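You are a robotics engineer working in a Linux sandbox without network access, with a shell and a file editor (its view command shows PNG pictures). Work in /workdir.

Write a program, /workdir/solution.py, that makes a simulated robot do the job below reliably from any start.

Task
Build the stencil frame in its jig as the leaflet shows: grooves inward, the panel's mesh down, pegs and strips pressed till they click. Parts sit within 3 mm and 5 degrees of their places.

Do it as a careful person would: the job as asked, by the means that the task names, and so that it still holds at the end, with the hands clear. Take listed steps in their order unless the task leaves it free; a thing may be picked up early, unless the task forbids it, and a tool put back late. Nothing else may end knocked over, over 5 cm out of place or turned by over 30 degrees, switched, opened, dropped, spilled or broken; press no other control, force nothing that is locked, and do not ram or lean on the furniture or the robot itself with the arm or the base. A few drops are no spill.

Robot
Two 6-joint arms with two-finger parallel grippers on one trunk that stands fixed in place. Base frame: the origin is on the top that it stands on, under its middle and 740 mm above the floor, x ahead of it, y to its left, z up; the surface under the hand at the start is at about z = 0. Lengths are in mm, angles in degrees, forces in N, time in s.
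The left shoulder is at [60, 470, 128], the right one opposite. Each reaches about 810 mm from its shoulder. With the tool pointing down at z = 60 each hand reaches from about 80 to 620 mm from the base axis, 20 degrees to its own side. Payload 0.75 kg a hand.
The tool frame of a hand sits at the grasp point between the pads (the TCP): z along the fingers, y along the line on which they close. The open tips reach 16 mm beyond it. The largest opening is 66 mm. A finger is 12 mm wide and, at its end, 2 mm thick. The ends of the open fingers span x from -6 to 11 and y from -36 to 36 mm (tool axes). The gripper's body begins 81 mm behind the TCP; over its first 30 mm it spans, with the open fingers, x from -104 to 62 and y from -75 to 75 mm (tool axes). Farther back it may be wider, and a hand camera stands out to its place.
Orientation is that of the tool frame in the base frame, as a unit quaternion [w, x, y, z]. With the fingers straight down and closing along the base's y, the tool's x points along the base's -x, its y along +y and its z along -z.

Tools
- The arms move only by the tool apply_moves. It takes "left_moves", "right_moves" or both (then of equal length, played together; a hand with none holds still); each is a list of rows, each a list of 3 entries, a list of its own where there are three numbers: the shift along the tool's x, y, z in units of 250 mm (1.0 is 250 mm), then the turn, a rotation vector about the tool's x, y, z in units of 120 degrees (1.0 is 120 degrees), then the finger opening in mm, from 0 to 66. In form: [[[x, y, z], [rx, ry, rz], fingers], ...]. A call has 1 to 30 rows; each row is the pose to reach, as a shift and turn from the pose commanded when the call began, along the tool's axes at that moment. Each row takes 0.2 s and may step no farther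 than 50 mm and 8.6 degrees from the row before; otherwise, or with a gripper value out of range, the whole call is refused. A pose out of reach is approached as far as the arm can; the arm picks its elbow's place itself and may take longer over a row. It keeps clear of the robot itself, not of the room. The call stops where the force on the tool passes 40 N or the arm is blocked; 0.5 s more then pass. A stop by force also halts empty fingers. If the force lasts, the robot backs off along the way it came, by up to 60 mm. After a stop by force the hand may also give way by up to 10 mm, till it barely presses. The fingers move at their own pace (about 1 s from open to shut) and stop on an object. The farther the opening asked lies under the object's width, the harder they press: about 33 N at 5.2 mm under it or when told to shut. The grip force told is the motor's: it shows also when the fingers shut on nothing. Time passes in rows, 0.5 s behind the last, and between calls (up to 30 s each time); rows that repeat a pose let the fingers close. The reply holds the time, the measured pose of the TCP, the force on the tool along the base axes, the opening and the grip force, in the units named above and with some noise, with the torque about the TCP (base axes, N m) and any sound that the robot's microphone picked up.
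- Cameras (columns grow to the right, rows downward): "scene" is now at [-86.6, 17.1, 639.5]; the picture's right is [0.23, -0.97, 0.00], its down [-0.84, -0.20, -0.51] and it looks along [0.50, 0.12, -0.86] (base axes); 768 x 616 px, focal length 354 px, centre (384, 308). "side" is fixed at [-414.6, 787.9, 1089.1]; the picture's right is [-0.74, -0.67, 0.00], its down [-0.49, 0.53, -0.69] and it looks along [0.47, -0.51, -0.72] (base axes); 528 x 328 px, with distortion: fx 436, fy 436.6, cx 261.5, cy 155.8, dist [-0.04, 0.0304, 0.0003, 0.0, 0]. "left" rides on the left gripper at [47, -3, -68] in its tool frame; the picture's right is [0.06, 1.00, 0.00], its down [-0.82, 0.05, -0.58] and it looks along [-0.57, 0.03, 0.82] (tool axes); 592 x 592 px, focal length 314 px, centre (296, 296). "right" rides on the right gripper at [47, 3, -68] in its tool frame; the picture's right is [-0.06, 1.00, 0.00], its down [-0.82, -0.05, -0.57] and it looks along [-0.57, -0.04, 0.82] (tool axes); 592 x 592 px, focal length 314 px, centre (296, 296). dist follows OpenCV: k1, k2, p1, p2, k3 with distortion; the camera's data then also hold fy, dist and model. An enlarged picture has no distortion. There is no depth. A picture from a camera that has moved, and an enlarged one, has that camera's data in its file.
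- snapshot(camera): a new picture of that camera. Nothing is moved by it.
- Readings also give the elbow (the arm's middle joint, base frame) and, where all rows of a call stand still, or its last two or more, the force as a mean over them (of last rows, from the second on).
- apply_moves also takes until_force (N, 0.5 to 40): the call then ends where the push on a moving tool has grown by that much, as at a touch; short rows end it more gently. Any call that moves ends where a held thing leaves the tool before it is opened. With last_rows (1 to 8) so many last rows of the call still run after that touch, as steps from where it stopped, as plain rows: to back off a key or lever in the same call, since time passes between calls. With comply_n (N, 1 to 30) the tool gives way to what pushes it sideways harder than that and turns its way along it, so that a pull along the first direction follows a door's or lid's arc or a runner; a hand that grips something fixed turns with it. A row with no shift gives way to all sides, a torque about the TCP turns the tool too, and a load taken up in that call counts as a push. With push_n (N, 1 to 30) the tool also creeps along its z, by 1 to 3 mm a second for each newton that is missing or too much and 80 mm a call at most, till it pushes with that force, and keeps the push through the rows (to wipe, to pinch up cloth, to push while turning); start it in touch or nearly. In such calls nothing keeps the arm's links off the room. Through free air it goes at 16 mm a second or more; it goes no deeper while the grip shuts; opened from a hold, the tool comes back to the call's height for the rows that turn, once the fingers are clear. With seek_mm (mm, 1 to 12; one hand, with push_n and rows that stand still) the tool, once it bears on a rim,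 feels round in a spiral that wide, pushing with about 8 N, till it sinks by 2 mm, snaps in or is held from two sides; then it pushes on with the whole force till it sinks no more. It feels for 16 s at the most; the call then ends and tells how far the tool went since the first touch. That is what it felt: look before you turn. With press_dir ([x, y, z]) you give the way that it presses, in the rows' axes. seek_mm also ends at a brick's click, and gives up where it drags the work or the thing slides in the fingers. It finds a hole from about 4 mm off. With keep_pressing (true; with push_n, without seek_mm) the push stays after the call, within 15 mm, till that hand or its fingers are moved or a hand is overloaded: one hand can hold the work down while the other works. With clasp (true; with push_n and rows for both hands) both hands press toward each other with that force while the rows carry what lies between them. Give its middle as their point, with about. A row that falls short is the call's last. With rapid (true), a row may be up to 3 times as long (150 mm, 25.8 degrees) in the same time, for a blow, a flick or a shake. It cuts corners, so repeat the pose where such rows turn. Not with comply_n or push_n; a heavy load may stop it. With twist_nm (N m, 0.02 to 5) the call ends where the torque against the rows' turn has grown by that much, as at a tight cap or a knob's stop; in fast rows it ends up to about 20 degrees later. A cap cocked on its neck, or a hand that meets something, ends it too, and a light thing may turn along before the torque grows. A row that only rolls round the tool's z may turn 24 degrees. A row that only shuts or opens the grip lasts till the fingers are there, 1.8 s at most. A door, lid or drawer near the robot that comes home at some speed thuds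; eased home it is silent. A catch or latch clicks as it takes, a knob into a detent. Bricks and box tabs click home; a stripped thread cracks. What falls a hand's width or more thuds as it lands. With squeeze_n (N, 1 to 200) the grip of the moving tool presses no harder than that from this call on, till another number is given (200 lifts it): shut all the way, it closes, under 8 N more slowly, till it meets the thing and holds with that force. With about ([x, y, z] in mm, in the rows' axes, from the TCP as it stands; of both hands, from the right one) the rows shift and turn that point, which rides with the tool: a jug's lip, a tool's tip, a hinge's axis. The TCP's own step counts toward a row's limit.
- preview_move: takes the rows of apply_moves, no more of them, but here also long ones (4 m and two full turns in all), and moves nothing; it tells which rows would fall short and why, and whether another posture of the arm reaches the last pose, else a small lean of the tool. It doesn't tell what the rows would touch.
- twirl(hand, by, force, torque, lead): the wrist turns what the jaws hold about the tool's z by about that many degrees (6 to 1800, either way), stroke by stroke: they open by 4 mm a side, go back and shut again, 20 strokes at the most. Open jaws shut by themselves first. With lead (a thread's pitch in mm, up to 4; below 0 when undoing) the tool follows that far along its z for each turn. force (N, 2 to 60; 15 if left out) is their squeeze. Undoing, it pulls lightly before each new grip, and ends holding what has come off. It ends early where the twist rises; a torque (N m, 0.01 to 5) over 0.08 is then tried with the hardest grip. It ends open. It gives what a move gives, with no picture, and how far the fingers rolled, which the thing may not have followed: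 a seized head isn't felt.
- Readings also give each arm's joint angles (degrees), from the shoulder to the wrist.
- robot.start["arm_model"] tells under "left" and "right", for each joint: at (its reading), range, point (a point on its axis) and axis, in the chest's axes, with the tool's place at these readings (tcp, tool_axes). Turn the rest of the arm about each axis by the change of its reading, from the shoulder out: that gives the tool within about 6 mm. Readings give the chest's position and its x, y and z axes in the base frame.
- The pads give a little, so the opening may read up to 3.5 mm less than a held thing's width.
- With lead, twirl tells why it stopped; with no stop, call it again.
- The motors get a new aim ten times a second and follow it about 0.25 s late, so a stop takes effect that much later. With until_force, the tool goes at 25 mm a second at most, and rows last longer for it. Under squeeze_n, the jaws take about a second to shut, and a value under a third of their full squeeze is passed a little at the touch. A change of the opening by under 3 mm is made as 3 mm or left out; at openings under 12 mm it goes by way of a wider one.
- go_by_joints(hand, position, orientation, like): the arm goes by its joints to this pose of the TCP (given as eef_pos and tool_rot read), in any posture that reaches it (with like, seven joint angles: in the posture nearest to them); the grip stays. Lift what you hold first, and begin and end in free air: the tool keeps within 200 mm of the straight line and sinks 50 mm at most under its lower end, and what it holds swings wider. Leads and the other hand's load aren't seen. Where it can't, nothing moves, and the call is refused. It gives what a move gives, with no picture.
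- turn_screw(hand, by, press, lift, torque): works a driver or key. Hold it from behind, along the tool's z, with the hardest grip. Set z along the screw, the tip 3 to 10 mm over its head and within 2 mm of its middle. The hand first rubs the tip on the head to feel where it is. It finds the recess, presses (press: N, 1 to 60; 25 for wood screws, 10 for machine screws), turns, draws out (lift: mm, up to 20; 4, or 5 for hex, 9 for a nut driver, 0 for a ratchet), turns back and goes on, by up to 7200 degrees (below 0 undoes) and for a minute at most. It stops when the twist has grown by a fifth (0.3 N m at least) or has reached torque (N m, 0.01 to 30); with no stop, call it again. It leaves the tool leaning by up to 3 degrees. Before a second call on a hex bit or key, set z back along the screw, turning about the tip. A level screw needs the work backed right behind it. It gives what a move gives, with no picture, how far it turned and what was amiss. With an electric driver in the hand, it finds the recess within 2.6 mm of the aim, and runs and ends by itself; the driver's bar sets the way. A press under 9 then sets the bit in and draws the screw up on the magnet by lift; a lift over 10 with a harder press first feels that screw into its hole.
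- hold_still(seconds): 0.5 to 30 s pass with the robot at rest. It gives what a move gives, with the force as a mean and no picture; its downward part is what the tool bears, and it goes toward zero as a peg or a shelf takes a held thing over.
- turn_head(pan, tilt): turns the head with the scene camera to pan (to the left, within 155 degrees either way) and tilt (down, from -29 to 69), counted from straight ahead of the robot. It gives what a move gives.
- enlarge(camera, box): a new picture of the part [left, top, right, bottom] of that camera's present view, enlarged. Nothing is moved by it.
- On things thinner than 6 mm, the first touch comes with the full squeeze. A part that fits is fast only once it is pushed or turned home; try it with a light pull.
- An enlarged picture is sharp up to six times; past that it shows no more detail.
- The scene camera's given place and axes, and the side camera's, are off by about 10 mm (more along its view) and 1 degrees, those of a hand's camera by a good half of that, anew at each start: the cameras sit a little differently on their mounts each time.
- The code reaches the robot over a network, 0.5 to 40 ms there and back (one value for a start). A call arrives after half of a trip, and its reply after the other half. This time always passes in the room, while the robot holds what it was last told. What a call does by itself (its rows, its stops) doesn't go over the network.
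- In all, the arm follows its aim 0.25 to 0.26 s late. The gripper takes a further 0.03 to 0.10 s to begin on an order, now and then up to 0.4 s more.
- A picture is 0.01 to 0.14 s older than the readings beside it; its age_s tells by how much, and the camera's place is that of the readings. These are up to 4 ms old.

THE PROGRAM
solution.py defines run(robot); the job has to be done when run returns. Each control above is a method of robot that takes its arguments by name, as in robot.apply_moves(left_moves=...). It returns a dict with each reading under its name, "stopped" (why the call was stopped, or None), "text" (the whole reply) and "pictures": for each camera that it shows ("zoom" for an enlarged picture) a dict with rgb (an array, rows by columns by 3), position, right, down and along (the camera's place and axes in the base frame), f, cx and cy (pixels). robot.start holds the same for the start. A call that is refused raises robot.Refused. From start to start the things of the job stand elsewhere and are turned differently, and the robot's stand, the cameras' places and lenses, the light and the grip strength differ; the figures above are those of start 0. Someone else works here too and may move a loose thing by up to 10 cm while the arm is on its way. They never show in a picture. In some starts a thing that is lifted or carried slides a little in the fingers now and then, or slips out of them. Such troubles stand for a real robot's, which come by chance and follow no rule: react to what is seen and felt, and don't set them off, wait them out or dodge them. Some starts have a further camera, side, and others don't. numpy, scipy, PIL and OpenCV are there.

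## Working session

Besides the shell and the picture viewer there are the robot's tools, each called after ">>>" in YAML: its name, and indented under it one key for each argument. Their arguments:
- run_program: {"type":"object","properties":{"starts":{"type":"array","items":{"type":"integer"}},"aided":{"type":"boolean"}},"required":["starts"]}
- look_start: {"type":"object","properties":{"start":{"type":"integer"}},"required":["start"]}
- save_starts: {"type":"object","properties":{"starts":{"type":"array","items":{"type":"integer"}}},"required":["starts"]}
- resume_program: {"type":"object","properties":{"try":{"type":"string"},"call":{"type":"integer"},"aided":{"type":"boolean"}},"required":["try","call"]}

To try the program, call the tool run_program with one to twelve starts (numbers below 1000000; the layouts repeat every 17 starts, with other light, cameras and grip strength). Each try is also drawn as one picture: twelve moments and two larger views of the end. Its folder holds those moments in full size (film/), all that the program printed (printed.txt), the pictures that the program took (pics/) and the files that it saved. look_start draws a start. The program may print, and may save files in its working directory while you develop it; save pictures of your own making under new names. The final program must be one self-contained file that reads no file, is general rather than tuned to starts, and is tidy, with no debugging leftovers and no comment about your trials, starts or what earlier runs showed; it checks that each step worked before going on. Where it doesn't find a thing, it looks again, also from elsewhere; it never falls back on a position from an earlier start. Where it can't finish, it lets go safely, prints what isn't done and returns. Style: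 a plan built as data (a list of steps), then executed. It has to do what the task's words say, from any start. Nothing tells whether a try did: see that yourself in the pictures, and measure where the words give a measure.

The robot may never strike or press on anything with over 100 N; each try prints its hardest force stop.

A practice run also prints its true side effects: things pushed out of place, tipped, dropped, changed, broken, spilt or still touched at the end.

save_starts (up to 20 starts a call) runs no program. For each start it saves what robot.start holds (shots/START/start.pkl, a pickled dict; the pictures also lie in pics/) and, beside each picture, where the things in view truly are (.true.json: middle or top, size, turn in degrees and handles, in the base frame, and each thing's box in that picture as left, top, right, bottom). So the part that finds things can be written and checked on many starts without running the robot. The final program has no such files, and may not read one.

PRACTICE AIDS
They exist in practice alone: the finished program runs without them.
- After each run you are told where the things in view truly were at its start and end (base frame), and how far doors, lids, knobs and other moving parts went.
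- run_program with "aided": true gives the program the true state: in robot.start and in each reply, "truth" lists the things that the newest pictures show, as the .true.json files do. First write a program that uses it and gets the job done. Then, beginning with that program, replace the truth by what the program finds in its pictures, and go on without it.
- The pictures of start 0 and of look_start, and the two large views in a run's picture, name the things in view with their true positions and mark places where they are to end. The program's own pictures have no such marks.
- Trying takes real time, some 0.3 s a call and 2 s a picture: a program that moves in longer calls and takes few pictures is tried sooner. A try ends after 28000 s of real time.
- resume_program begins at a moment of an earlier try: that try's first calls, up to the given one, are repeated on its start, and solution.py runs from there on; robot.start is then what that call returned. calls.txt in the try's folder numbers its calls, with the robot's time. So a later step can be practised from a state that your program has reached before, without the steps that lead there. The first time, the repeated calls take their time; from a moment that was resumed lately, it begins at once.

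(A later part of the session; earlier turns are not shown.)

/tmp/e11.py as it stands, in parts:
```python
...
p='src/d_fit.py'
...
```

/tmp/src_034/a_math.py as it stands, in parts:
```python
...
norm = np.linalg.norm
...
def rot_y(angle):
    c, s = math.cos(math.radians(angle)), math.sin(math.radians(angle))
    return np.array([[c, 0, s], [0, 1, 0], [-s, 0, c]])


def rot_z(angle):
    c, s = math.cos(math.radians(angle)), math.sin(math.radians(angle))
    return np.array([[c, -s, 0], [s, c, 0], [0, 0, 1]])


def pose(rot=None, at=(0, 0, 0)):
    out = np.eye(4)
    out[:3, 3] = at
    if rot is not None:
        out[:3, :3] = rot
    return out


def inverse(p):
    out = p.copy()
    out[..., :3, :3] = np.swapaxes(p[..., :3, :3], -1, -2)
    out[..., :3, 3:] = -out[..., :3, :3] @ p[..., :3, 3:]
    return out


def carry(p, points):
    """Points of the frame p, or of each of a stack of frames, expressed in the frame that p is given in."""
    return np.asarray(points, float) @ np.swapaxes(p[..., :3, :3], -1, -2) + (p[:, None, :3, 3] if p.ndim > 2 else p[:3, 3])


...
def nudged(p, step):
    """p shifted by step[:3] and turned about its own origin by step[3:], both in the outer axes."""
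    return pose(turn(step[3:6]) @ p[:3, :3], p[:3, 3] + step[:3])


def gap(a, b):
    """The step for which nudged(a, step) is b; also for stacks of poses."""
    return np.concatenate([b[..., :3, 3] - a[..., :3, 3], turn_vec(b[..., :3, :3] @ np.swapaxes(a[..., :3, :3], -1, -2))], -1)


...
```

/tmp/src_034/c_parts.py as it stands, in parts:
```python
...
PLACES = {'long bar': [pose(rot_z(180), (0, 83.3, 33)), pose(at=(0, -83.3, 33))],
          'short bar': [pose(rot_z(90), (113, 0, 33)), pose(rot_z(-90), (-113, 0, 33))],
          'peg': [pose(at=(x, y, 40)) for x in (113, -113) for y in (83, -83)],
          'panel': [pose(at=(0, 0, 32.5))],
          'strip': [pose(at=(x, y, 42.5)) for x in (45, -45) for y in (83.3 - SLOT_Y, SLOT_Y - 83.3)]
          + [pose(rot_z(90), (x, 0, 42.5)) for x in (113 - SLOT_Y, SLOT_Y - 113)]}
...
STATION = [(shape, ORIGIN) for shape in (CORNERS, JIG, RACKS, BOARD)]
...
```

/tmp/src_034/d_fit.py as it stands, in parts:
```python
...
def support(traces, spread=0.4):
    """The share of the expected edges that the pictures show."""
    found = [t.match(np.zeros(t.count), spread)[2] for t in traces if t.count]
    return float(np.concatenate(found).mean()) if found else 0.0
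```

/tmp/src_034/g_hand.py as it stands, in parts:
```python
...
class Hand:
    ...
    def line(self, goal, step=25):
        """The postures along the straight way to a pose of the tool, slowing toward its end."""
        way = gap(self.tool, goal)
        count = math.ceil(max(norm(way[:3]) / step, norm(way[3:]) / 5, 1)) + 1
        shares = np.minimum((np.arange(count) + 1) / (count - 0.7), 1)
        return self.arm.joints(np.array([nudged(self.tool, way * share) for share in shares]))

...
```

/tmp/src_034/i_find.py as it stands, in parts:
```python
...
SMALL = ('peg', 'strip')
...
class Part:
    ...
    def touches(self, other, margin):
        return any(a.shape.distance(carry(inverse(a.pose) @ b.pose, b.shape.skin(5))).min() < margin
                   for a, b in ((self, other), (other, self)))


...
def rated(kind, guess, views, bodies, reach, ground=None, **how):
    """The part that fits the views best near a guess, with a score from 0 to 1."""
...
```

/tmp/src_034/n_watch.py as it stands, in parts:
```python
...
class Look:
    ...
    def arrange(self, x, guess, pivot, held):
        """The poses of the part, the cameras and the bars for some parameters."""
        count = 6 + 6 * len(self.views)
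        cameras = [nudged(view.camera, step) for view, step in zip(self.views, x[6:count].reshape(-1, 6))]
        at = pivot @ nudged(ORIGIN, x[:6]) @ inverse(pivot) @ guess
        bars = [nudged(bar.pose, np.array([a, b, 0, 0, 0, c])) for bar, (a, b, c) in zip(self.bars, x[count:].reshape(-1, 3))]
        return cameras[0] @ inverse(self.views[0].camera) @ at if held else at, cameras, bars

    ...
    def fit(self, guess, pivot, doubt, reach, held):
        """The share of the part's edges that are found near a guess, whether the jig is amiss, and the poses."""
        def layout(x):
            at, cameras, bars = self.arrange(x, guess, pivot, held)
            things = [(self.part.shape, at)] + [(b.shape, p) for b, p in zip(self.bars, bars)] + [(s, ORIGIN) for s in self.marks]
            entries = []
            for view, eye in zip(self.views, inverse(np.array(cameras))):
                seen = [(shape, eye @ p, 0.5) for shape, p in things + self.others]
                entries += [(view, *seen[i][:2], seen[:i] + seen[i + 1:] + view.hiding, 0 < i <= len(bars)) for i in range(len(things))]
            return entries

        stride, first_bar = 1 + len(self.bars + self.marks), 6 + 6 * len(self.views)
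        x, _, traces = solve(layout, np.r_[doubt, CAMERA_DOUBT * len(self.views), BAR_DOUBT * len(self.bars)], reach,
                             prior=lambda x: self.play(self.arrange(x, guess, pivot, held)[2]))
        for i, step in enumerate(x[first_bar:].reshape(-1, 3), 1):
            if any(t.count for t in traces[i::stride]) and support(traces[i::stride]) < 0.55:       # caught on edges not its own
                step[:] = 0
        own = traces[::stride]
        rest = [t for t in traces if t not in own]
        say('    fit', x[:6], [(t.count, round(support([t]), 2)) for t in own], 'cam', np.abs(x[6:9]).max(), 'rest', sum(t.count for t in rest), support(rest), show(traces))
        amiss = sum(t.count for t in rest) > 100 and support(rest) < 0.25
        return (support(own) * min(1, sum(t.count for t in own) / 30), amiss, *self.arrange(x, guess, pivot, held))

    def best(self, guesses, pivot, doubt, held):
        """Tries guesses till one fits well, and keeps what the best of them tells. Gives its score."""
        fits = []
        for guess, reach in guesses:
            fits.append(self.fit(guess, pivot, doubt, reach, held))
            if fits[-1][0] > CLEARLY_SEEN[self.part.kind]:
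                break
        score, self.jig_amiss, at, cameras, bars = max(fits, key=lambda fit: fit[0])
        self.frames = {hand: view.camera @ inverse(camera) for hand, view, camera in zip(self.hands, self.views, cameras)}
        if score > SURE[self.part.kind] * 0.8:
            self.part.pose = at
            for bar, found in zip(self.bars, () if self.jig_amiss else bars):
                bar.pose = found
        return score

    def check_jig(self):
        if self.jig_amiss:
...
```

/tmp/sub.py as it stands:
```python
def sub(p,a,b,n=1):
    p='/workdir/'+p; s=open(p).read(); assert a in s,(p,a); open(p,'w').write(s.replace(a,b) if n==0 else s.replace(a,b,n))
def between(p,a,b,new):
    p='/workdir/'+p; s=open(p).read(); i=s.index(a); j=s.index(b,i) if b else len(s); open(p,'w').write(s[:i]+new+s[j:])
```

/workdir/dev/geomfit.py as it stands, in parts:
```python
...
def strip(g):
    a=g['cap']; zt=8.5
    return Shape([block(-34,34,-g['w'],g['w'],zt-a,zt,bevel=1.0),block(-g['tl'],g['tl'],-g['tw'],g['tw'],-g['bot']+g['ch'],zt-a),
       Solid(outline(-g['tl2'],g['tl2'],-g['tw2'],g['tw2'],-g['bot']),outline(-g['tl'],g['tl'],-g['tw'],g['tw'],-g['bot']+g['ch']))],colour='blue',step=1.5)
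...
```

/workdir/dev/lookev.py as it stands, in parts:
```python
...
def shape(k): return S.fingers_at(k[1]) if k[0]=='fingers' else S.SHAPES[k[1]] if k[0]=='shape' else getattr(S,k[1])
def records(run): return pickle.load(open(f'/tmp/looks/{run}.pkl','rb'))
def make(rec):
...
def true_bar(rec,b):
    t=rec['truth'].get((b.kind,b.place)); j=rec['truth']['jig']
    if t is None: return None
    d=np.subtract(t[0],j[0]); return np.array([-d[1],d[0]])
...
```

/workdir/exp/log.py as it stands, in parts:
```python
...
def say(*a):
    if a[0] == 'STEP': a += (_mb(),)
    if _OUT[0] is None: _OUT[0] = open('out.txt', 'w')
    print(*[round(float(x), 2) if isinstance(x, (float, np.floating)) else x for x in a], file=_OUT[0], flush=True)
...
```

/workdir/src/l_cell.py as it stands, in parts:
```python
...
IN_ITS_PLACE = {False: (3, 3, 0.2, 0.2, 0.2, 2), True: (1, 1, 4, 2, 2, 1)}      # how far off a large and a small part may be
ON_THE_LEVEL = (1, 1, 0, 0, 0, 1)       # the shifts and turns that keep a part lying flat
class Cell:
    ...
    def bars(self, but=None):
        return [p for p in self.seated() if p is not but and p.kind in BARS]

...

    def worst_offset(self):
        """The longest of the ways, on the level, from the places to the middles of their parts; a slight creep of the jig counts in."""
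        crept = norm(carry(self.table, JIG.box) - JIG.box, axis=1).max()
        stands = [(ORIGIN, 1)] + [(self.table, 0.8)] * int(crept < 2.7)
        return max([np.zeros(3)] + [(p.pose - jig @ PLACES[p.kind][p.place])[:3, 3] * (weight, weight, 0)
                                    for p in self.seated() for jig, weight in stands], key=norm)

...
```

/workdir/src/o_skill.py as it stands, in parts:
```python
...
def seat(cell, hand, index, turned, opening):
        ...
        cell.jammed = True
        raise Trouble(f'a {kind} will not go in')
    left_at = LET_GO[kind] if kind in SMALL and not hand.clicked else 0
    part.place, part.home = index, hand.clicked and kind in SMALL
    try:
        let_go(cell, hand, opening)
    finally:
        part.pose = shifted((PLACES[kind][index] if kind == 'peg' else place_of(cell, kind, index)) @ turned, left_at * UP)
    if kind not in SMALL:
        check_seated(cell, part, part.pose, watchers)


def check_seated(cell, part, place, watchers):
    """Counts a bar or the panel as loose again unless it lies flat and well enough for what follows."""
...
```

View /workdir/pics/m1.png

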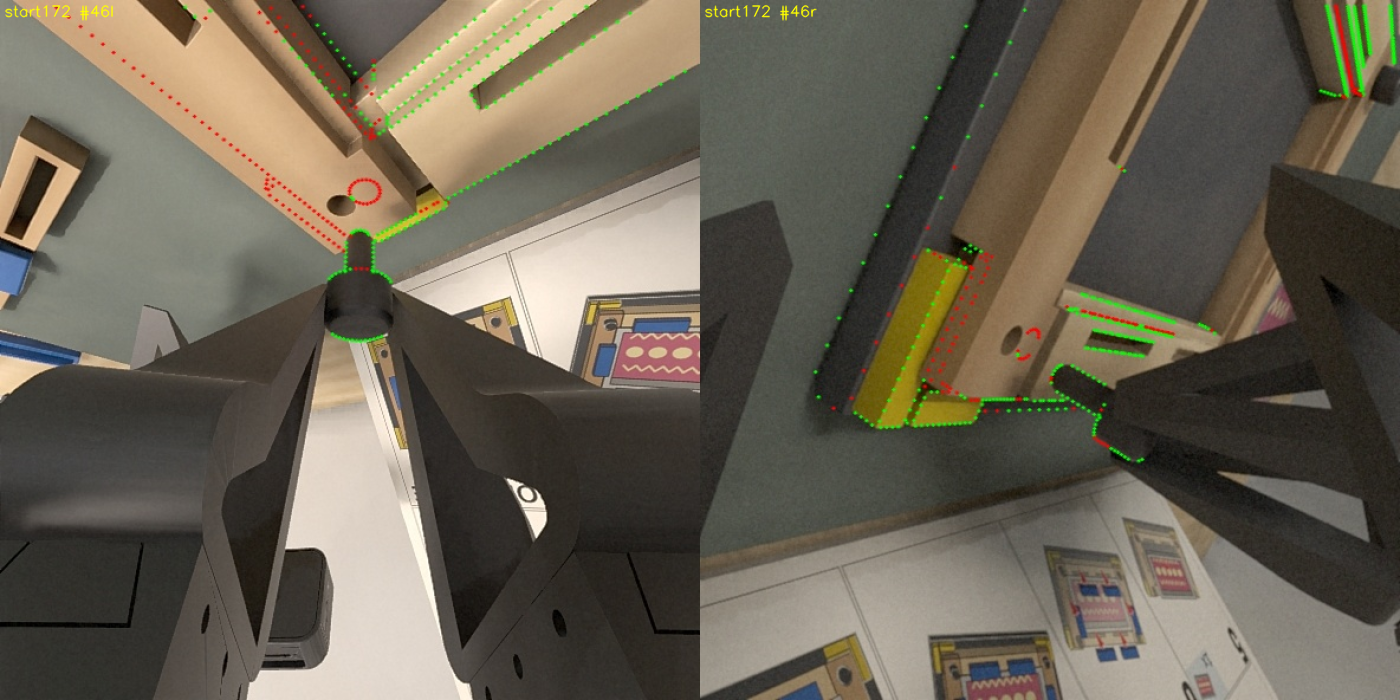

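View /workdir/pics/m.png

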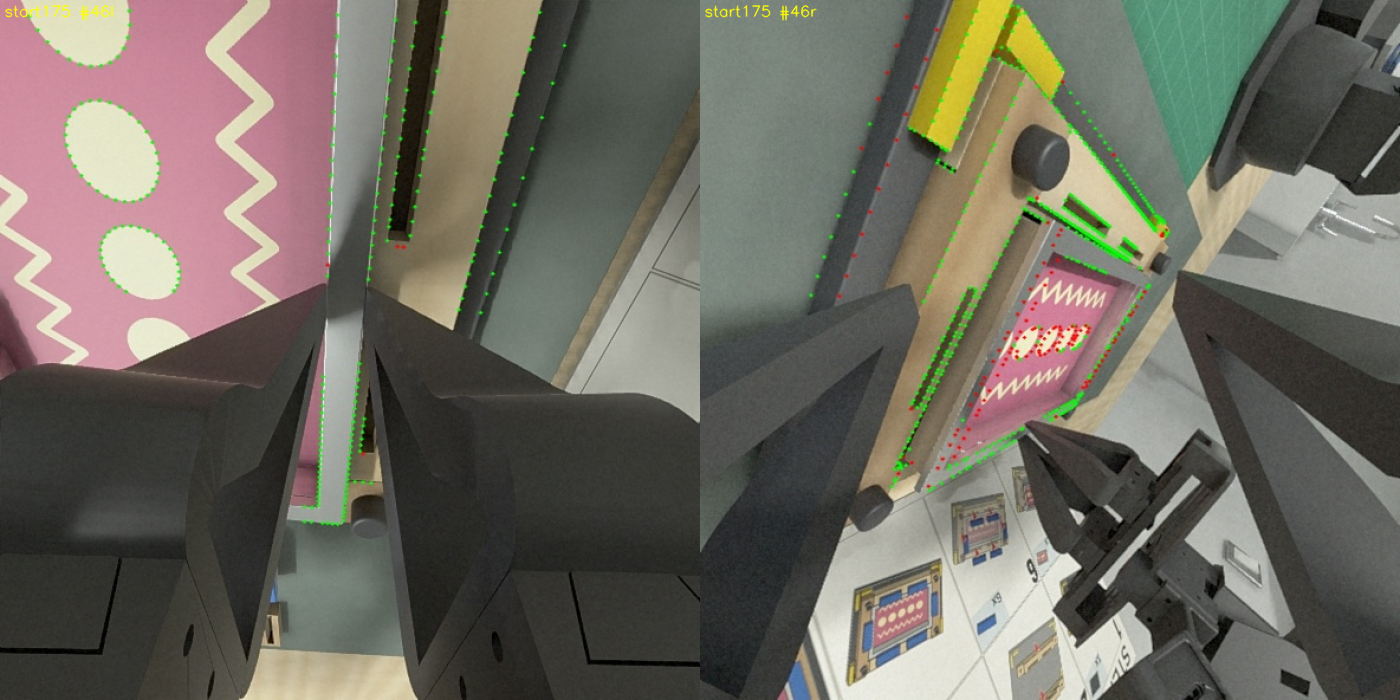

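```bash
cd /workdir && sed -n 1,135p src/i_find.py; cat dev/looks.py dev/t_bars.py dev/lookev.py
```

```text
# ---------------------------------------------------------------- finding the parts

KIT = {'long bar': 2, 'short bar': 2, 'peg': 4, 'panel': 1, 'strip': 6}
RESTING = {'long bar': [rot_x(a) for a in (0, 90, 180, 270)],       # the ways in which a part can lie
           'short bar': [rot_x(a) for a in (0, 90, 180, 270)],
           'panel': [np.eye(3)],
           'strip': [rot_x(a) for a in (0, 40, -40, 90, -90, 180)],
           'peg': [rot_y(a) for a in (92, 73, 106, 0, 180)]}
SURE = {'long bar': 0.5, 'short bar': 0.5, 'panel': 0.4, 'strip': 0.3, 'peg': 0.25}     # least score of a true find
SMALL = ('peg', 'strip')
BARS = ('long bar', 'short bar')
ORDER = list(KIT)
MADE_BY = {'long bar': (), 'short bar': ('long bar',), 'peg': ('short bar',), 'panel': BARS, 'strip': BARS}     # what makes its place


class Part:
    """A part of the kit, and how well it was seen."""

    def __init__(self, kind, at, score=0.0, edges=0):
        self.kind, self.shape, self.pose = kind, SHAPES[kind], at
        self.score, self.edges = score, edges
        self.place = None       # the number of its place in the frame, once it is in it
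        self.home = False       # whether it has clicked
        self.tries = 0          # how often it was seated or pressed in vain

    @property
    def body(self):
        return self.shape, self.pose

    def overlaps(self, other):
        skin = self.shape.skin(5)
        if self.kind in SMALL and other.kind not in SMALL:      # the stem may stick in a bar
            skin = skin[skin[:, 2] > 4]
        inside = other.shape.distance(carry(inverse(other.pose) @ self.pose, skin)) < 1
        return inside.mean() > 0.3 or norm(self.pose[:3, 3] - other.pose[:3, 3]) < 9

    def touches(self, other, margin):
        return any(a.shape.distance(carry(inverse(a.pose) @ b.pose, b.shape.skin(5))).min() < margin
                   for a, b in ((self, other), (other, self)))


def off_place(shape, at, place):
    """How far a shape's corners are at the most from those at a place: sideways and above them."""
    steps = carry(at, shape.box) - carry(place, shape.box)
    return norm(steps[:, :2], axis=1).max(), steps[:, 2].max()


def around(point, bodies, reach):
    return [(shape, at) for shape, at in bodies if shape.distance(carry(inverse(at), [point]))[0] < reach]


def fit_pose(shape, guess, views, bodies, reach, sigma=(10, 10, 10, 8, 8, 15), ground=None):
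    """The pose of a shape that fits the views best, and its traces. With a ground, it is brought to rest on that."""
    near = around(guess[:3, 3], bodies, shape.radius + 40)
    backs = [inverse(view.camera) for view in views]
    hiding = [[(s, back @ at, 0.5) for s, at in near] + view.hiding for view, back in zip(views, backs)]
    way = unit(guess[:3, 3] - views[-1].camera[:3, 3])

    def fitted(start, span, slack):
        x, _, traces = solve(lambda x: [(v, shape, b @ nudged(start, x), h) for v, b, h in zip(views, backs, hiding)],
                             sigma, span, prior=lambda x: np.array([x[:3] @ way / slack]))
        return nudged(start, x), traces

    if ground is None:
        return fitted(guess, reach, math.inf)
    at, traces = fitted(ground.dropped(shape, guess, way, 22 if shape.radius < 50 else 45), reach, 2.0)
    landed = ground.dropped(shape, at, way, 15)
    return fitted(landed, 1.0, 1.0) if norm(landed - at) > 0.8 else (at, traces)


class Patch:
    """The evidence for a small part in a window of a view, less what other things explain or may hide."""

    def __init__(self, view, kind, point, radius, bodies):
        self.view, self.shape = view, SHAPES[kind]
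        middle, half = view.pixels(point), radius * view.f / norm(point - view.camera[:3, 3]) * 1.3
        self.low, self.size = (middle - half).astype(int), np.array([int(2 * half)] * 2)
        move = np.c_[np.eye(2), -self.low]
        self.map = cv2.warpAffine(view.evidence(self.shape.colour), move, tuple(self.size.tolist()), flags=cv2.INTER_NEAREST)
        for shape, at in around(point, bodies, radius + 40) + [(s, view.camera @ seen) for s, seen, _ in view.hiding]:
            alike = outline_mask(view, shape.looking_like(self.shape.colour), at, self.low, self.size)
            self.map[cv2.dilate(alike.astype(np.uint8), disc(5)) > 0] = 0
            self.map[outline_mask(view, shape.solids, at, self.low, self.size) & (self.map < 0)] *= 0.3

    def agreement(self, at):
        """From 0 to 1, how well the part's outline at a pose agrees with the evidence."""
        own = outline_mask(self.view, self.shape.solids, at, self.low, self.size)
        ring = cv2.dilate(own.astype(np.uint8), np.ones((self.size[0] // 12 | 1,) * 2, np.uint8)) > own
        wrong = np.maximum(-self.map[own], 0).sum() + np.maximum(self.map[ring], 0).sum()
        right = np.maximum(self.map[own], 0).sum()
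        return (right + 10) / (right + wrong + 10)

    def best_place(self, at):
        """The evidence under the outline where it fits best, and the part's pose there."""
        own = outline_mask(self.view, self.shape.solids, at, self.low, self.size).astype(np.uint8)
        x, y, w, h = cv2.boundingRect(own)
        if w * h == 0:
            return 0, at
        _, value, _, corner = cv2.minMaxLoc(cv2.matchTemplate(self.map, np.float32(own[y:y + h, x:x + w]), cv2.TM_CCORR))
        return value, pose(at[:3, :3], self.view.on_level(self.view.pixels(at[:3, 3]) + corner - (x, y), at[2, 3]))


def oddness(kind, at):
    """Degrees from the nearest way in which the part could lie on a level top."""
    if kind == 'peg':
        return min(abs(angle_between(at[2, :3], UP) - angle_between(lie[2], UP)) for lie in RESTING[kind])
    return min(angle_between(at[2, :3], lie[2]) for lie in RESTING[kind])


def rated(kind, guess, views, bodies, reach, ground=None, **how):
    """The part that fits the views best near a guess, with a score from 0 to 1."""
    at, traces = fit_pose(SHAPES[kind], guess, views, bodies, reach, ground=ground, **how)
    counts = [t.count for t in traces]
    score = support(traces, 0.4) * min(1, sum(counts) / 35)
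    if kind in SMALL and sum(counts):
        patches = [Patch(view, kind, at[:3, 3], SHAPES[kind].radius, bodies) for view, n in zip(views, counts) if n]
        score *= np.average([p.agreement(at) for p in patches], weights=[n for n in counts if n])
    return Part(kind, at, score, sum(t.expected for t in traces))


def or_freely(seen, guess, views, bodies, reach, ground):
    """A part as it was fitted on the ground, unless it fits far better off it: it may stick in a hole or lie on another."""
    freely = rated(seen.kind, guess, views, bodies, reach) if seen.score < 0.7 else seen
    better = freely.score > seen.score + 0.12 and ground.grown(-18).clearance(carry(freely.pose, freely.shape.corners)) > -4
    return freely if better else seen


def long_axis(points):
    """Middle, direction in degrees, length and width of the narrowest box round some points on a level."""
    middle, (a, b), angle = cv2.minAreaRect(points[:, :2].astype(np.float32))
    return np.r_[middle, points[0, 2]], angle + (0 if a > b else 90), max(a, b), min(a, b)


def outline_guesses(view, kind, point, bodies):
    """For each way of lying, the poses near a point at which a small part's outline covers its colour best."""
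"""looks.py RUN...: dumps the inputs of each close look by the jig, with the true bars, to /tmp/looks/RUN.pkl"""
import sys,pickle,os; sys.path.insert(0,'/workdir/dev')
from replay import replay
from calls import calls
import numpy as np
os.makedirs('/tmp/looks',exist_ok=True)
for run in sys.argv[1:]:
    out=[]
    C=calls(run)
    truth=[]; now={}
    for nm,kw,rep in C:
        if isinstance(rep,dict):
            for t in rep.get('truth') or []:
                if 'jig' in t['name']: now['jig']=(t['centre'],t['yaw'],t['tilt'],len(truth))
            for t in rep.get('truth') or []:
                if 'bar' in t['name'] and 'jig' in now:
                    d=np.subtract(t['centre'],now['jig'][0])
                    if abs(d[0])<100 and abs(d[1])<130 and t['centre'][2]<37:
                        now[('long bar',int(d[0]<0)) if 'long' in t['name'] else ('short bar',int(d[1]>0))]=(t['centre'],t['yaw'],t['tilt'],len(truth))
            truth.append(dict(now))
    del C
    def patch(G):
        L=G['Look']; old=L.best; oi=L.__init__; V=G['View']; vi=V.__init__
        def vinit(s,picture,camera=None,hiding=(),tint=(1,1,1)):
            vi(s,picture,camera,hiding,tint); s.meta={k:v for k,v in picture.items() if k!='rgb'}; s.tint=tint
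        V.__init__=vinit
        fa=G['fingers_at']; names={}
        def fingers_at(t):
            s=fa(t); names[id(s)]=('fingers',t); return s
        G['fingers_at']=fingers_at
        for k,v in G['SHAPES'].items(): names[id(v)]=('shape',k)
        for k,v in G.items():
            if isinstance(v,G['Shape']): names[id(v)]=('global',k)
        def init(s,cell,*a,**k):
            s.cell=cell; oi(s,cell,*a,**k)
        def best(s,guesses,pivot,doubt,held):
            cell=s.cell
            if s.bars:
                rec=dict(n=cell.robot.n,kind=s.part.kind,part=cell.parts.index(s.part) if s.part in cell.parts else None,guesses=guesses,pivot=pivot,doubt=doubt,held=held,
                  views=[(v.meta,v.camera,[(names[id(sh)],at,m) for sh,at,m in v.hiding],v.tint) for v in s.views],
                  parts=[(p.kind,p.pose,p.place,p.home) for p in cell.parts],bars=[cell.parts.index(b) for b in s.bars],
                  others=[(names[id(sh)],at) for sh,at in s.others],truth=truth[cell.robot.n])
            r=old(s,guesses,pivot,doubt,held)
            if s.bars:
                rec.update(after=[b.pose for b in s.bars],at=s.part.pose,score=r); out.append(rec)
            return r
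        L.best=best; L.__init__=init
    replay(run,1000 if '156' not in run else 700,patch=patch)
    pickle.dump(out,open(f'/tmp/looks/{run}.pkl','wb')); print(run,len(out),flush=True)
"""t_bars.py 'SETTINGS' RUN...: the bars as the present Look follows them through recorded looks."""
import sys,time; sys.path.insert(0,'/workdir/dev')
from lookev import *
exec(sys.argv[1],S.__dict__)
info=[]
S.say=lambda *a: info.append(a)
E=[];Q=[];t0=time.time();bad=[]
for run in sys.argv[2:]:
    shadow={}; recorded={}
    for rec in records(run):
        if run=='033_start156' and rec['n']>560: break
        L,parts=make(rec)
        for b,after in zip(L.bars,rec['after']):
            k=b.kind,b.place
            if k in recorded and S.norm(recorded[k]-b.pose)<1e-6: b.pose=shadow[k]
            recorded[k]=after
        score=L.best(rec['guesses'],rec['pivot'],rec['doubt'],rec['held'])
        Q.append((score,info[-1][7]))
        for b in L.bars:
            shadow[b.kind,b.place]=b.pose; t=true_bar(rec,b)
            if t is None: continue
            e=b.pose[:2,3]-t; near=rec['kind']=='panel' or b.shape.distance(S.carry(S.inverse(b.pose),L.part.pose[None,:3,3]))[0]<40
            E.append((*e,near))
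            if near and np.abs(e).max()>1.6: bad.append(f"{run[-3:]}:{rec['n']}{rec['kind'][:2]}:{b.kind[0]}{b.place}({e[0]:.1f},{e[1]:.1f})")
E=np.array(E); m=np.abs(E[:,:2]).max(1); n=E[:,2]>0
print(sys.argv[1],'\n  all',len(E),round(np.sqrt((E[:,:2]**2).mean()),3),(m>1.5).sum(),(m>2.2).sum(),'near',n.sum(),round(np.sqrt((E[n,:2]**2).mean()),3),(m[n]>1.2).sum(),(m[n]>1.6).sum(),'scores',np.mean(Q,0).round(4).tolist(),'time',round(time.time()-t0),'\n  ',' '.join(bad[:10]),flush=True)
import sys,pickle,cv2,numpy as np; sys.path.insert(0,'/workdir/dev')
import load as S
np.set_printoptions(precision=2,suppress=True,linewidth=200)
def shape(k): return S.fingers_at(k[1]) if k[0]=='fingers' else S.SHAPES[k[1]] if k[0]=='shape' else getattr(S,k[1])
def records(run): return pickle.load(open(f'/tmp/looks/{run}.pkl','rb'))
def make(rec):
    L=S.Look.__new__(S.Look); parts=[]
    for kind,at,place,home in rec['parts']:
        p=S.Part(kind,at); p.place=place; p.home=home; parts.append(p)
    L.part=parts[rec['part']] if rec['part'] is not None else S.Part(rec['kind'],rec['guesses'][0][0])
    L.views=[S.View(dict(m,rgb=cv2.imread(m['file'])[...,::-1].copy()),cam,[(shape(k),a,mm) for k,a,mm in h],t) for m,cam,h,t in rec['views']]
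    L.hands=list(range(len(L.views))); L.marks=[S.CORNERS,S.JIG]; L.bars=[parts[i] for i in rec['bars']]; L.others=[(shape(k),a) for k,a in rec['others']]
    L.pegs=[S.PLACES['peg'][p.place][:3,3] for p in parts if p.kind=='peg' and p.home]
    return L,parts
def true_bar(rec,b):
    t=rec['truth'].get((b.kind,b.place)); j=rec['truth']['jig']
    if t is None: return None
    d=np.subtract(t[0],j[0]); return np.array([-d[1],d[0]])
S.say=lambda *a:None
S.show=lambda *a:''
```

```bash
cd /workdir && cat > /tmp/e19.py <<'EOF'
import sys; sys.path.insert(0,'/workdir/dev')
from sub import sub
sub('src/n_watch.py','''        """The share of the part's edges that are found near a guess, whether the jig is amiss, and the poses."""''',
'''        """The share of the part's edges that are found near a guess, whether the jig is amiss, the bars that are, and the poses."""''')
sub('src/n_watch.py','''        for i, step in enumerate(x[first_bar:].reshape(-1, 3), 1):
            if any(t.count for t in traces[i::stride]) and support(traces[i::stride]) < 0.55:       # caught on edges not its own
                step[:] = 0
''','''        lost = []
        for i, (bar, step) in enumerate(zip(self.bars, x[first_bar:].reshape(-1, 3)), 1):
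            if any(t.count for t in traces[i::stride]) and support(traces[i::stride]) < 0.55:       # caught on edges not its own
                step[:] = 0
                lost.append(bar)
''')
sub('src/n_watch.py','''/ 30), amiss, *self.arrange(x, guess, pivot, held))
''','''/ 30), amiss, lost, *self.arrange(x, guess, pivot, held))

    def seek_bar(self, bar):
        """Finds a bar again whose ends have been pushed aside: a long one's can only go inward, a short one's outward."""
        bodies = [p.body for p in self.bars + [self.part] if p is not bar] + self.others + STATION[:2]
        ends = np.array(list(itertools.product((0, 5, 10), repeat=2))) * (1 if bar.kind == 'long bar' else -1)
        guesses = [PLACES[bar.kind][bar.place] @ pose(rot_z(math.degrees((b - a) / 2 / bar.shape.high[0])), (a + b) / 2 * Y) for a, b in ends]
        there, *elsewhere = [rated(bar.kind, at, self.views, bodies, 3, sigma=IN_ITS_PLACE[False]) for at in [bar.pose] + guesses]
        found = max(elsewhere, key=lambda seen: seen.score)
        say('    seek bar', bar.kind, bar.place, there.score, found.score, found.edges, gap(bar.pose, there.pose)[[0, 1, 5]], gap(bar.pose, found.pose)[[0, 1, 5]])
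        if found.score > 0.7 and found.edges > 100:
            bar.pose = nudged(bar.pose, gap(bar.pose, found.pose) * ON_THE_LEVEL)
''')
sub('src/n_watch.py','''        score, self.jig_amiss, at, cameras, bars = max(fits, key=lambda fit: fit[0])
        self.frames = {hand: view.camera @ inverse(camera) for hand, view, camera in zip(self.hands, self.views, cameras)}
''','''        score, self.jig_amiss, lost, at, cameras, bars = max(fits, key=lambda fit: fit[0])
        self.frames = {}
        for hand, view, camera in zip(self.hands, self.views, cameras):
            self.frames[hand], view.camera = view.camera @ inverse(camera), camera
''')
sub('src/n_watch.py','''                bar.pose = found
        return score''','''                bar.pose = found
                if bar in lost:
                    self.seek_bar(bar)
        return score''')
EOF
python3 /tmp/e19.py; export OMP_NUM_THREADS=1; ls /tmp/looks | wc -l; (python3 dev/looks.py 038_start172 038_start171 038_start168 &  python3 dev/looks.py 038_start175 038_start174 038_start176; wait)
```

```text
25
seat panel 1: the panel has slipped in the fingers
The frame is built.
038_start175 35
seat peg 4: a peg will not go in
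seat panel 1: a panel is no longer where it was
The frame is built.
038_start172 51
seat peg 1: a peg is no longer where it was
The frame is built.
038_start174 33
seat peg 2: the fingers missed a peg
The frame is built.
038_start171 37
seat long bar 1: a long bar is no longer where it was
seat peg 4: a peg cannot be brought to its place
seat panel 1: the panel has slipped in the fingers
The frame is built.
038_start168 34
seat short bar 2: a short bar is no longer where it was
seat peg 4: a peg cannot be brought to its place
The frame is built.
038_start176 35
```

```bash
cd /workdir && cat > dev/t_seek.py <<'EOF'
import sys,time; sys.path.insert(0,'/workdir/dev')
from lookev import *
info=[]; S.say=lambda *a: info.append(a); N=K=0; T=0
for run in sys.argv[1:]:
    for rec in records(run):
        if run=='033_start156' and rec['n']>560: break
        L,parts=make(rec); info.clear(); before={(b.kind,b.place):b.pose for b in L.bars}
        L.best(rec['guesses'],rec['pivot'],rec['doubt'],rec['held']); N+=1
        for a in info:
            if a[0].strip()=='seek bar':
                K+=1; b=next(b for b in L.bars if (b.kind,b.place)==a[1:3]); t=true_bar(rec,b)
                if a[4]>.6 and a[5]>40: print(run[-3:],rec['n'],rec['kind'][:2],a[1][0],a[2],'there %.2f found %.2f edges %d'%a[3:6],a[6],a[7],'true',None if t is None else t-before[a[1:3]][:2,3],flush=True)
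print(N,'looks',K,'seeks')
EOF
export OMP_NUM_THREADS=1; R=($(ls /tmp/looks | sed 's/.pkl//')); n=${#R[@]}; (timeout 570 python3 dev/t_seek.py ${R[@]:0:n/2} > /tmp/s1.txt & timeout 570 python3 dev/t_seek.py ${R[@]:n/2} > /tmp/s2.txt; wait); wc -l /tmp/s1.txt /tmp/s2.txt; cat /tmp/s1.txt /tmp/s2.txt | cut -c1-140 | head -90
```

```text
  38 /tmp/s1.txt
  47 /tmp/s2.txt
  85 total
119 577 st l 0 there 0.92 found 0.92 edges 131 [ 0.33 -1.3  -0.31] [ 0.31 -1.4  -0.33] true [ 0.45 -0.  ]
120 590 st s 0 there 0.67 found 0.73 edges 141 [-0.08 -0.78 -1.14] [ 2.03 -0.58 -0.06] true [ 1.76 -0.7 ]
122 482 pe l 0 there 0.63 found 0.63 edges 344 [-0.2  -0.34  0.14] [-0.18 -0.39  0.11] true [-0.5   0.48]
122 499 pe s 1 there 0.85 found 0.85 edges 310 [1.82 0.71 0.4 ] [1.41 0.82 0.4 ] true [-0.53  0.63]
132 477 pa s 1 there 0.73 found 0.74 edges 191 [0.65 0.03 0.21] [ 0.12  0.06 -0.04] true [ 0.23 -0.08]
132 569 st s 0 there 0.61 found 0.61 edges 43 [-0.72 -0.61 -0.33] [-0.36 -0.52 -0.16] true [0.07 0.97]
141 290 pe s 1 there 0.62 found 0.64 edges 190 [-0.96  0.34 -0.1 ] [-1.86  0.39  0.56] true [0.1  0.64]
141 342 pe s 1 there 0.68 found 0.68 edges 51 [-0.31 -0.1  -0.11] [-0.42 -0.12 -0.21] true [-0.89  0.38]
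141 349 pe s 1 there 0.66 found 0.69 edges 52 [-0.33  0.34 -0.12] [-1.63  0.63 -0.83] true [-0.77  0.5 ]
141 549 st s 1 there 0.79 found 0.83 edges 94 [0.04 0.   0.21] [-0.06  0.19  0.06] true [-0.18 -0.81]
142 429 pe s 0 there 0.72 found 0.72 edges 86 [-1.22 -0.61  0.78] [-1.34 -0.59  0.88] true [ 0.33 -0.55]
142 667 st s 0 there 0.84 found 0.84 edges 142 [ 0.74 -2.26 -0.12] [ 0.83 -1.41 -0.2 ] true [-0.88 -0.5 ]
143 545 pa s 1 there 0.60 found 0.61 edges 281 [-0.64 -0.13  1.  ] [-0.78 -0.12  0.81] true [-0.69 -0.15]
145 450 pa s 1 there 0.78 found 0.84 edges 188 [-0.11  0.58  0.92] [-0.42 -1.1  -0.28] true [ 0.   -1.69]
147 321 pe s 1 there 0.62 found 0.62 edges 389 [-2.33  1.4  -0.12] [-2.88  1.43 -0.03] true [ 0.07 -0.21]
147 364 pe l 1 there 0.68 found 0.69 edges 307 [-2.42 -0.71 -0.52] [-2.56 -0.89 -0.21] true [-0.44  0.96]
147 469 pa s 1 there 0.61 found 0.62 edges 271 [0.01 0.22 1.32] [-0.31  0.31  1.3 ] true [0.56 0.28]
148 447 pa s 1 there 0.73 found 0.75 edges 157 [-0.15 -0.17  0.38] [-0.29 -0.4   0.3 ] true [ 0.34 -0.54]
148 548 st l 0 there 0.83 found 0.83 edges 229 [-3.56 -2.59  0.27] [-3.71 -2.96  0.54] true [-1.35 -0.24]
148 548 st s 1 there 0.69 found 0.87 edges 92 [-0.39 -0.79  0.46] [-5.06 -0.76  0.42] true [-2.71 -1.03]
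149 247 pe s 1 there 0.63 found 0.68 edges 62 [0.11 0.5  0.18] [0.79 0.37 0.15] true [ 0.66 -0.24]
149 685 st s 0 there 0.63 found 0.70 edges 67 [ 1.55 -1.27  0.53] [2.91 0.5  1.77] true [-0.25  0.9 ]
150 246 sh l 0 there 0.62 found 0.63 edges 103 [0.25 0.79 0.54] [0.17 0.14 0.06] true [-0.7   0.18]
150 392 pe s 1 there 0.59 found 0.61 edges 71 [ 0.37 -1.36  0.72] [-1.49 -2.    1.86] true [-0.32 -0.73]
150 445 pe s 1 there 0.67 found 0.67 edges 74 [2.14 0.89 0.25] [2.17 0.87 0.41] true [-0.22 -0.13]
151 350 pe s 0 there 0.43 found 0.70 edges 240 [-1.06 -0.73 -1.94] [ 4.59 -0.64  2.06] true [3.59 0.03]
151 554 pa s 0 there 0.32 found 0.89 edges 84 [-0.03  0.06 -0.04] [-2.52 -0.15 -1.49] true [-2.92  0.07]
151 557 pa s 0 there 0.30 found 0.87 edges 91 [-0.16 -0.15 -0.02] [-2.67 -0.29 -1.5 ] true [-3.04 -0.03]
151 564 pa s 0 there 0.31 found 0.90 edges 90 [-0.19 -0.07 -0.05] [-2.72 -0.25 -1.52] true [-3.11  0.06]
151 621 st s 0 there 0.77 found 0.81 edges 139 [-3.37 -0.46  0.74] [-2.83 -0.37  0.36] true [-1.87  0.08]
151 668 st s 0 there 0.81 found 0.82 edges 140 [ 0.46 -2.36 -0.88] [ 0.72 -2.23 -0.71] true [0.4  0.34]
151 676 st s 0 there 0.82 found 0.85 edges 129 [-1.26 -2.1  -0.84] [-0.82 -1.75 -1.44] true [ 0.4  -0.64]
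151 774 st s 0 there 0.60 found 0.61 edges 86 [ 1.96 -0.73 -1.09] [ 1.97 -0.62 -0.84] true [ 0.43 -0.66]
152 308 pe s 1 there 0.66 found 0.66 edges 341 [ 0.66 -0.64  0.16] [ 0.72 -0.56  0.15] true [ 0.84 -0.18]
152 621 st s 0 there 0.72 found 0.71 edges 102 [-0.43  0.65 -0.55] [-0.27  0.82 -1.1 ] true [0.36 0.07]
152 715 st s 0 there 0.43 found 0.75 edges 58 [0.04 0.04 0.33] [ 1.64  0.96 -0.59] true [-1.19  0.98]
152 719 st s 0 there 0.48 found 0.69 edges 55 [-0.09 -6.46  0.14] [ 2.01  0.83 -0.34] true [-0.19  0.98]
551 looks 105 seeks
154 499 pa s 1 there 0.79 found 0.79 edges 123 [-0.66 -0.23 -0.41] [-0.67 -0.24 -0.42] true [-0.51 -0.06]
133 382 pe s 1 there 0.71 found 0.72 edges 79 [ 0.65 -0.6  -0.41] [-0.96 -0.24  0.56] true [-0.12 -0.03]
133 486 pa s 1 there 0.75 found 0.78 edges 100 [-0.1   0.19  0.42] [-0.26 -0.69 -0.34] true [ 0.61 -0.35]
144 470 pe s 1 there 0.31 found 0.60 edges 54 [ 1.53 -1.56  0.74] [1.64 0.21 0.94] true [-0.2   0.21]
144 528 pa s 1 there 0.71 found 0.72 edges 188 [-0.19  0.04 -0.43] [-0.4   0.01 -0.68] true [-0.34  0.31]
144 597 st s 0 there 0.63 found 0.74 edges 62 [ 0.38  0.13 -0.26] [-1.4  -0.03  0.59] true [-0.82 -0.26]
146 510 pa s 1 there 0.62 found 0.65 edges 260 [-0.19 -0.15  1.04] [-0.02  0.01  0.69] true [-0.92 -0.28]
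146 551 st l 0 there 0.73 found 0.73 edges 207 [ 0.94 -0.65 -0.09] [ 0.97 -0.78 -0.26] true [ 0.28 -0.51]
146 630 st s 0 there 0.73 found 0.74 edges 128 [ 0.38  0.05 -0.16] [ 0.29  0.06 -0.12] true [-0.17  0.32]
153 452 pe s 1 there 0.64 found 0.66 edges 295 [-0.27  0.1   0.01] [-0.79  0.18 -0.5 ] true [-0.75 -0.58]
153 699 pa s 1 there 0.63 found 0.65 edges 264 [ 0.72 -0.11  0.47] [ 0.18 -0.03  0.54] true [ 0.17 -0.36]
156 473 pa s 0 there 0.18 found 0.86 edges 318 [-1.39 -0.29 -0.83] [-4.94  0.3   0.51] true [-2.12 -0.01]
156 482 pa s 0 there 0.17 found 0.79 edges 318 [-2.19 -0.28 -0.16] [-5.46 -0.06  1.26] true [-2.79 -0.18]
156 503 pa s 0 there 0.15 found 0.81 edges 295 [-1.67 -1.56 -1.6 ] [-8.35  0.13  3.1 ] true [-4.95  0.06]
156 559 pa s 0 there 0.16 found 0.78 edges 349 [-0.82  0.13 -0.43] [-6.15  0.72  4.51] true [-6.28  0.48]
157 594 st s 0 there 0.67 found 0.66 edges 60 [0.47 0.3  0.55] [0.47 0.32 0.56] true [-0.14 -0.27]
157 599 st l 0 there 0.78 found 0.79 edges 143 [-0.32 -0.4  -0.28] [-0.18 -0.27 -0.28] true [0.54 0.82]
157 599 st s 0 there 0.63 found 0.63 edges 57 [ 1.41 -0.09 -0.66] [ 1.48  0.01 -0.6 ] true [-0.08  0.45]
158 165 sh l 0 there 0.74 found 0.73 edges 48 [ 0.57  0.18 -0.43] [ 0.92  0.18 -0.44] true [-0.04 -0.68]
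158 258 pe s 1 there 0.76 found 0.76 edges 123 [ 1.8   1.12 -0.49] [ 1.5   0.76 -0.99] true [-0.59  0.39]
168 589 st s 0 there 0.69 found 0.72 edges 216 [ 1.03  0.18 -0.25] [ 1.3   0.52 -0.81] true [-0.48 -0.31]
168 599 st s 0 there 0.69 found 0.75 edges 212 [ 1.6   0.59 -0.19] [ 1.46  0.96 -0.95] true [-0.48 -0.31]
171 190 sh l 0 there 0.60 found 0.62 edges 240 [1.01 0.06 0.14] [0.33 0.07 0.11] true [-0.33 -0.28]
171 272 pe s 1 there 0.82 found 0.83 edges 279 [-2.09 -0.32  0.34] [-2.28  0.01 -0.23] true [0.46 0.  ]
171 280 pe s 1 there 0.82 found 0.83 edges 292 [-2.03 -0.37 -0.03] [-2.43 -0.35 -0.34] true [0.46 0.  ]
171 460 pe s 1 there 0.67 found 0.68 edges 57 [-1.29  1.11  0.44] [-1.53  0.88  0.39] true [-0.17 -0.65]
172 421 pe s 0 there 0.29 found 0.90 edges 430 [3.96 0.92 3.07] [ 4.47 -0.29 -2.49] true [ 4.19 -0.26]
172 430 pe s 0 there 0.31 found 0.90 edges 418 [3.81 1.24 2.75] [ 4.29 -0.24 -2.59] true [ 4.19 -0.26]
172 440 pe s 0 there 0.31 found 0.90 edges 437 [4.05 1.19 3.29] [ 4.58 -0.26 -2.53] true [ 4.19 -0.26]
172 445 pe s 0 there 0.31 found 0.90 edges 433 [3.55 1.14 2.45] [ 4.47 -0.22 -2.52] true [ 4.19 -0.26]
172 451 pe s 0 there 0.32 found 0.90 edges 432 [3.86 1.16 2.68] [ 4.6  -0.24 -2.48] true [ 4.19 -0.26]
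172 457 pe s 0 there 0.31 found 0.91 edges 437 [3.51 1.05 2.35] [ 4.52 -0.21 -2.52] true [ 4.19 -0.26]
172 463 pe s 0 there 0.31 found 0.89 edges 430 [3.56 0.78 2.37] [ 4.83 -0.33 -2.49] true [ 4.19 -0.26]
172 471 pe s 0 there 0.30 found 0.90 edges 435 [3.61 1.08 2.87] [ 4.52 -0.26 -2.52] true [ 4.19 -0.26]
172 479 pe s 0 there 0.31 found 0.89 edges 429 [3.7  1.06 2.57] [ 4.53 -0.31 -2.55] true [ 4.19 -0.26]
172 486 pe s 0 there 0.31 found 0.89 edges 431 [3.53 1.1  2.44] [ 4.58 -0.28 -2.51] true [ 4.19 -0.26]
172 492 pe s 0 there 0.32 found 0.90 edges 428 [3.91 1.   2.58] [ 4.67 -0.31 -2.54] true [ 4.19 -0.26]
172 498 pe s 0 there 0.32 found 0.91 edges 207 [-0.68 -0.22 -0.45] [ 4.74 -0.27 -2.57] true [ 4.19 -0.26]
172 773 st s 1 there 0.80 found 0.80 edges 209 [ 0.21 -0.69 -0.29] [ 0.09 -0.66 -0.46] true [-0.14 -0.24]
174 418 pe s 1 there 0.82 found 0.83 edges 90 [0.61 0.57 0.83] [0.41 1.18 1.78] true [0.06 1.09]
174 460 pa s 1 there 0.66 found 0.67 edges 67 [2.15 1.59 1.4 ] [1.94 1.6  1.55] true [0.06 0.09]
174 468 pa s 1 there 0.55 found 0.60 edges 61 [2.72 1.78 2.57] [-2.55  0.88 -1.53] true [0.06 0.09]
175 272 pe l 1 there 0.61 found 0.63 edges 292 [-0.14 -0.33  0.21] [-0.67 -0.02  0.62] true [-0.32  0.41]
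176 210 sh s 0 there 0.65 found 0.65 edges 370 [-5.42  0.7  -1.55] [-5.13  0.61 -1.48] true [0.03 0.52]
176 480 pa s 1 there 0.68 found 0.71 edges 81 [-0.44 -0.98  0.21] [-0.47 -0.97 -0.56] true [-0.73  0.07]
176 562 st s 0 there 0.67 found 0.74 edges 186 [-1.96 -0.17 -0.43] [-0.87  0.03  0.62] true [-0.21 -0.71]
568 looks 93 seeks
```

```bash
cd /workdir && cat > /tmp/e20.py <<'EOF'
import sys; sys.path.insert(0,'/workdir/dev')
from sub import sub
sub('src/n_watch.py','''        if found.score > 0.7 and found.edges > 100:''','''        if found.score > max(0.68, there.score + 0.25) and found.edges > 80:''')
sub('src/l_cell.py','''    def worst_offset(self):''','''    def pinned(self, peg):
        """Takes note that a peg has drawn its two bars into line."""
        for bar in self.bars():
            place, hole = PLACES[bar.kind][bar.place], peg.pose[:3, 3]
            if bar.touches(peg, 3) and norm(carry(bar.pose @ inverse(place), hole) - hole) > 2:
                bar.pose = place

    def worst_offset(self):''')
sub('src/o_skill.py','''    if kind not in SMALL:
        check_seated(cell, part, part.pose, watchers)''','''    if kind == 'peg':
        cell.pinned(part)
    elif kind not in SMALL:
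        check_seated(cell, part, part.pose, watchers)''')
EOF
python3 /tmp/e20.py; cat > /tmp/t1.py <<'EOF'
import sys,time; sys.path.insert(0,'/workdir/dev')
from lookev import *
info=[]; S.say=lambda *a: info.append(a)
for rec in records('038_start175'):
    if rec['n'] in (437,445):
        L,parts=make(rec); g=rec['guesses'][0][0]; pv=rec['pivot']
        for ang,dx,dz in [(a,0,0) for a in (0,5,-5,9,-9)]+[(0,x,z) for x,z in ((6,0),(-6,0),(0,6),(0,10))]+[(5,0,6),(-5,0,6)]:
            gg=pv@S.pose(S.rot_y(ang),(dx,0,dz))@S.inverse(pv)@g
            f=L.fit(gg,pv,rec['doubt'],6,True)
            print(rec['n'],ang,dx,dz,round(f[0],2),info[-1][2],S.gap(S.ORIGIN,S.inverse(pv)@f[3]@S.inverse(g)@pv))
EOF
OMP_NUM_THREADS=1 python3 /tmp/t1.py; python3 dev/truthlog.py 038_start175 panel 428 452
```

```text
437 0 0 0 0.63 [(163, 0.93), (220, 0.4)] [ 1.15 -0.18  5.43 -0.81 -1.65  0.02]
437 5 0 0 0.52 [(164, 0.68), (220, 0.39)] [-0.4   0.04  2.25 -1.97  1.3   0.25]
437 -5 0 0 0.46 [(162, 0.64), (220, 0.32)] [ 1.09 -0.43  2.03 -1.74 -4.35  0.02]
437 9 0 0 0.37 [(164, 0.54), (220, 0.25)] [-1.66 -0.05 -1.63 -5.12  6.83  0.54]
437 -9 0 0 0.39 [(160, 0.53), (220, 0.29)] [ 2.68 -0.37  0.14 -1.42 -6.2  -0.17]
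437 0 6 0 0.39 [(156, 0.53), (220, 0.28)] [ 3.54 -1.29  1.44  3.44  1.    0.22]
437 0 -6 0 0.82 [(163, 0.95), (220, 0.73)] [-1.24 -0.04  5.41 -1.67 -1.06 -0.07]
437 0 0 6 0.82 [(163, 0.95), (220, 0.72)] [-1.18 -0.03  5.48 -1.64 -1.06 -0.07]
437 0 0 10 0.82 [(163, 0.95), (220, 0.72)] [-1.18 -0.03  5.49 -1.64 -1.06 -0.08]
437 5 0 6 0.39 [(165, 0.52), (220, 0.3)] [-1.8  -0.26  4.49 -1.33  6.29 -0.33]
437 -5 0 6 0.82 [(163, 0.95), (220, 0.72)] [-1.24 -0.04  5.42 -1.66 -1.07 -0.07]
445 0 0 0 0.53 [(167, 0.7), (220, 0.4)] [-1.22  0.23 -1.69 -0.65 -1.96  0.16]
445 5 0 0 0.41 [(166, 0.55), (220, 0.29)] [-2.72 -0.06 -2.52 -1.32  2.57 -0.26]
445 -5 0 0 0.79 [(164, 0.96), (220, 0.65)] [-0.44 -0.1  -0.86 -0.97 -5.28 -0.13]
445 9 0 0 0.33 [(150, 0.42), (220, 0.28)] [-4.94  0.34 -1.12 -0.17 10.29 -0.39]
445 -9 0 0 0.78 [(164, 0.96), (220, 0.65)] [-0.45 -0.1  -0.87 -0.99 -5.29 -0.08]
445 0 6 0 0.53 [(167, 0.7), (220, 0.39)] [-1.23  0.33 -1.57 -0.56 -1.98  0.05]
445 0 -6 0 0.49 [(166, 0.66), (220, 0.36)] [-1.6   0.26 -0.92 -0.55 -1.49  0.11]
445 0 0 6 0.49 [(169, 0.64), (220, 0.37)] [-1.87 -0.07  0.89 -0.51 -0.43 -0.25]
445 0 0 10 0.39 [(150, 0.52), (220, 0.3)] [-3.67  0.61  4.82 -0.16  2.32 -0.76]
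445 5 0 6 0.42 [(161, 0.53), (220, 0.34)] [-3.91  0.3   4.81 -0.21  2.41 -0.44]
445 -5 0 6 0.59 [(167, 0.83), (220, 0.41)] [-1.4   0.06  0.88 -0.54 -3.82 -0.09]
431 apply ('stencil', 375.0, 177.0, 118.0, 90.0, 3)
432 apply ('stencil', 371.0, 180.0, 63.0, 90.0, 3)
433 apply ('stencil', 371.0, 179.0, 48.0, 90.0, 2)
434 apply ('stencil', 371.0, 178.0, 48.0, 90.0, 2)
438 apply ('stencil', 372.0, 177.0, 49.0, 90.0, 1)
439 apply ('stencil', 371.0, 177.0, 49.0, 90.0, 1)
440 apply ('stencil', 372.0, 176.0, 50.0, 90.0, 2)
441 apply ('stencil', 371.0, 176.0, 50.0, 90.0, 2)
442 apply ('stencil', 370.0, 177.0, 41.0, 90.0, 4)
443 apply ('stencil', 371.0, 177.0, 42.0, 90.0, 5)
446 apply ('stencil', 371.0, 179.0, 42.0, 90.0, 5)
447 apply ('stencil', 370.0, 179.0, 41.0, 90.0, 4)
```

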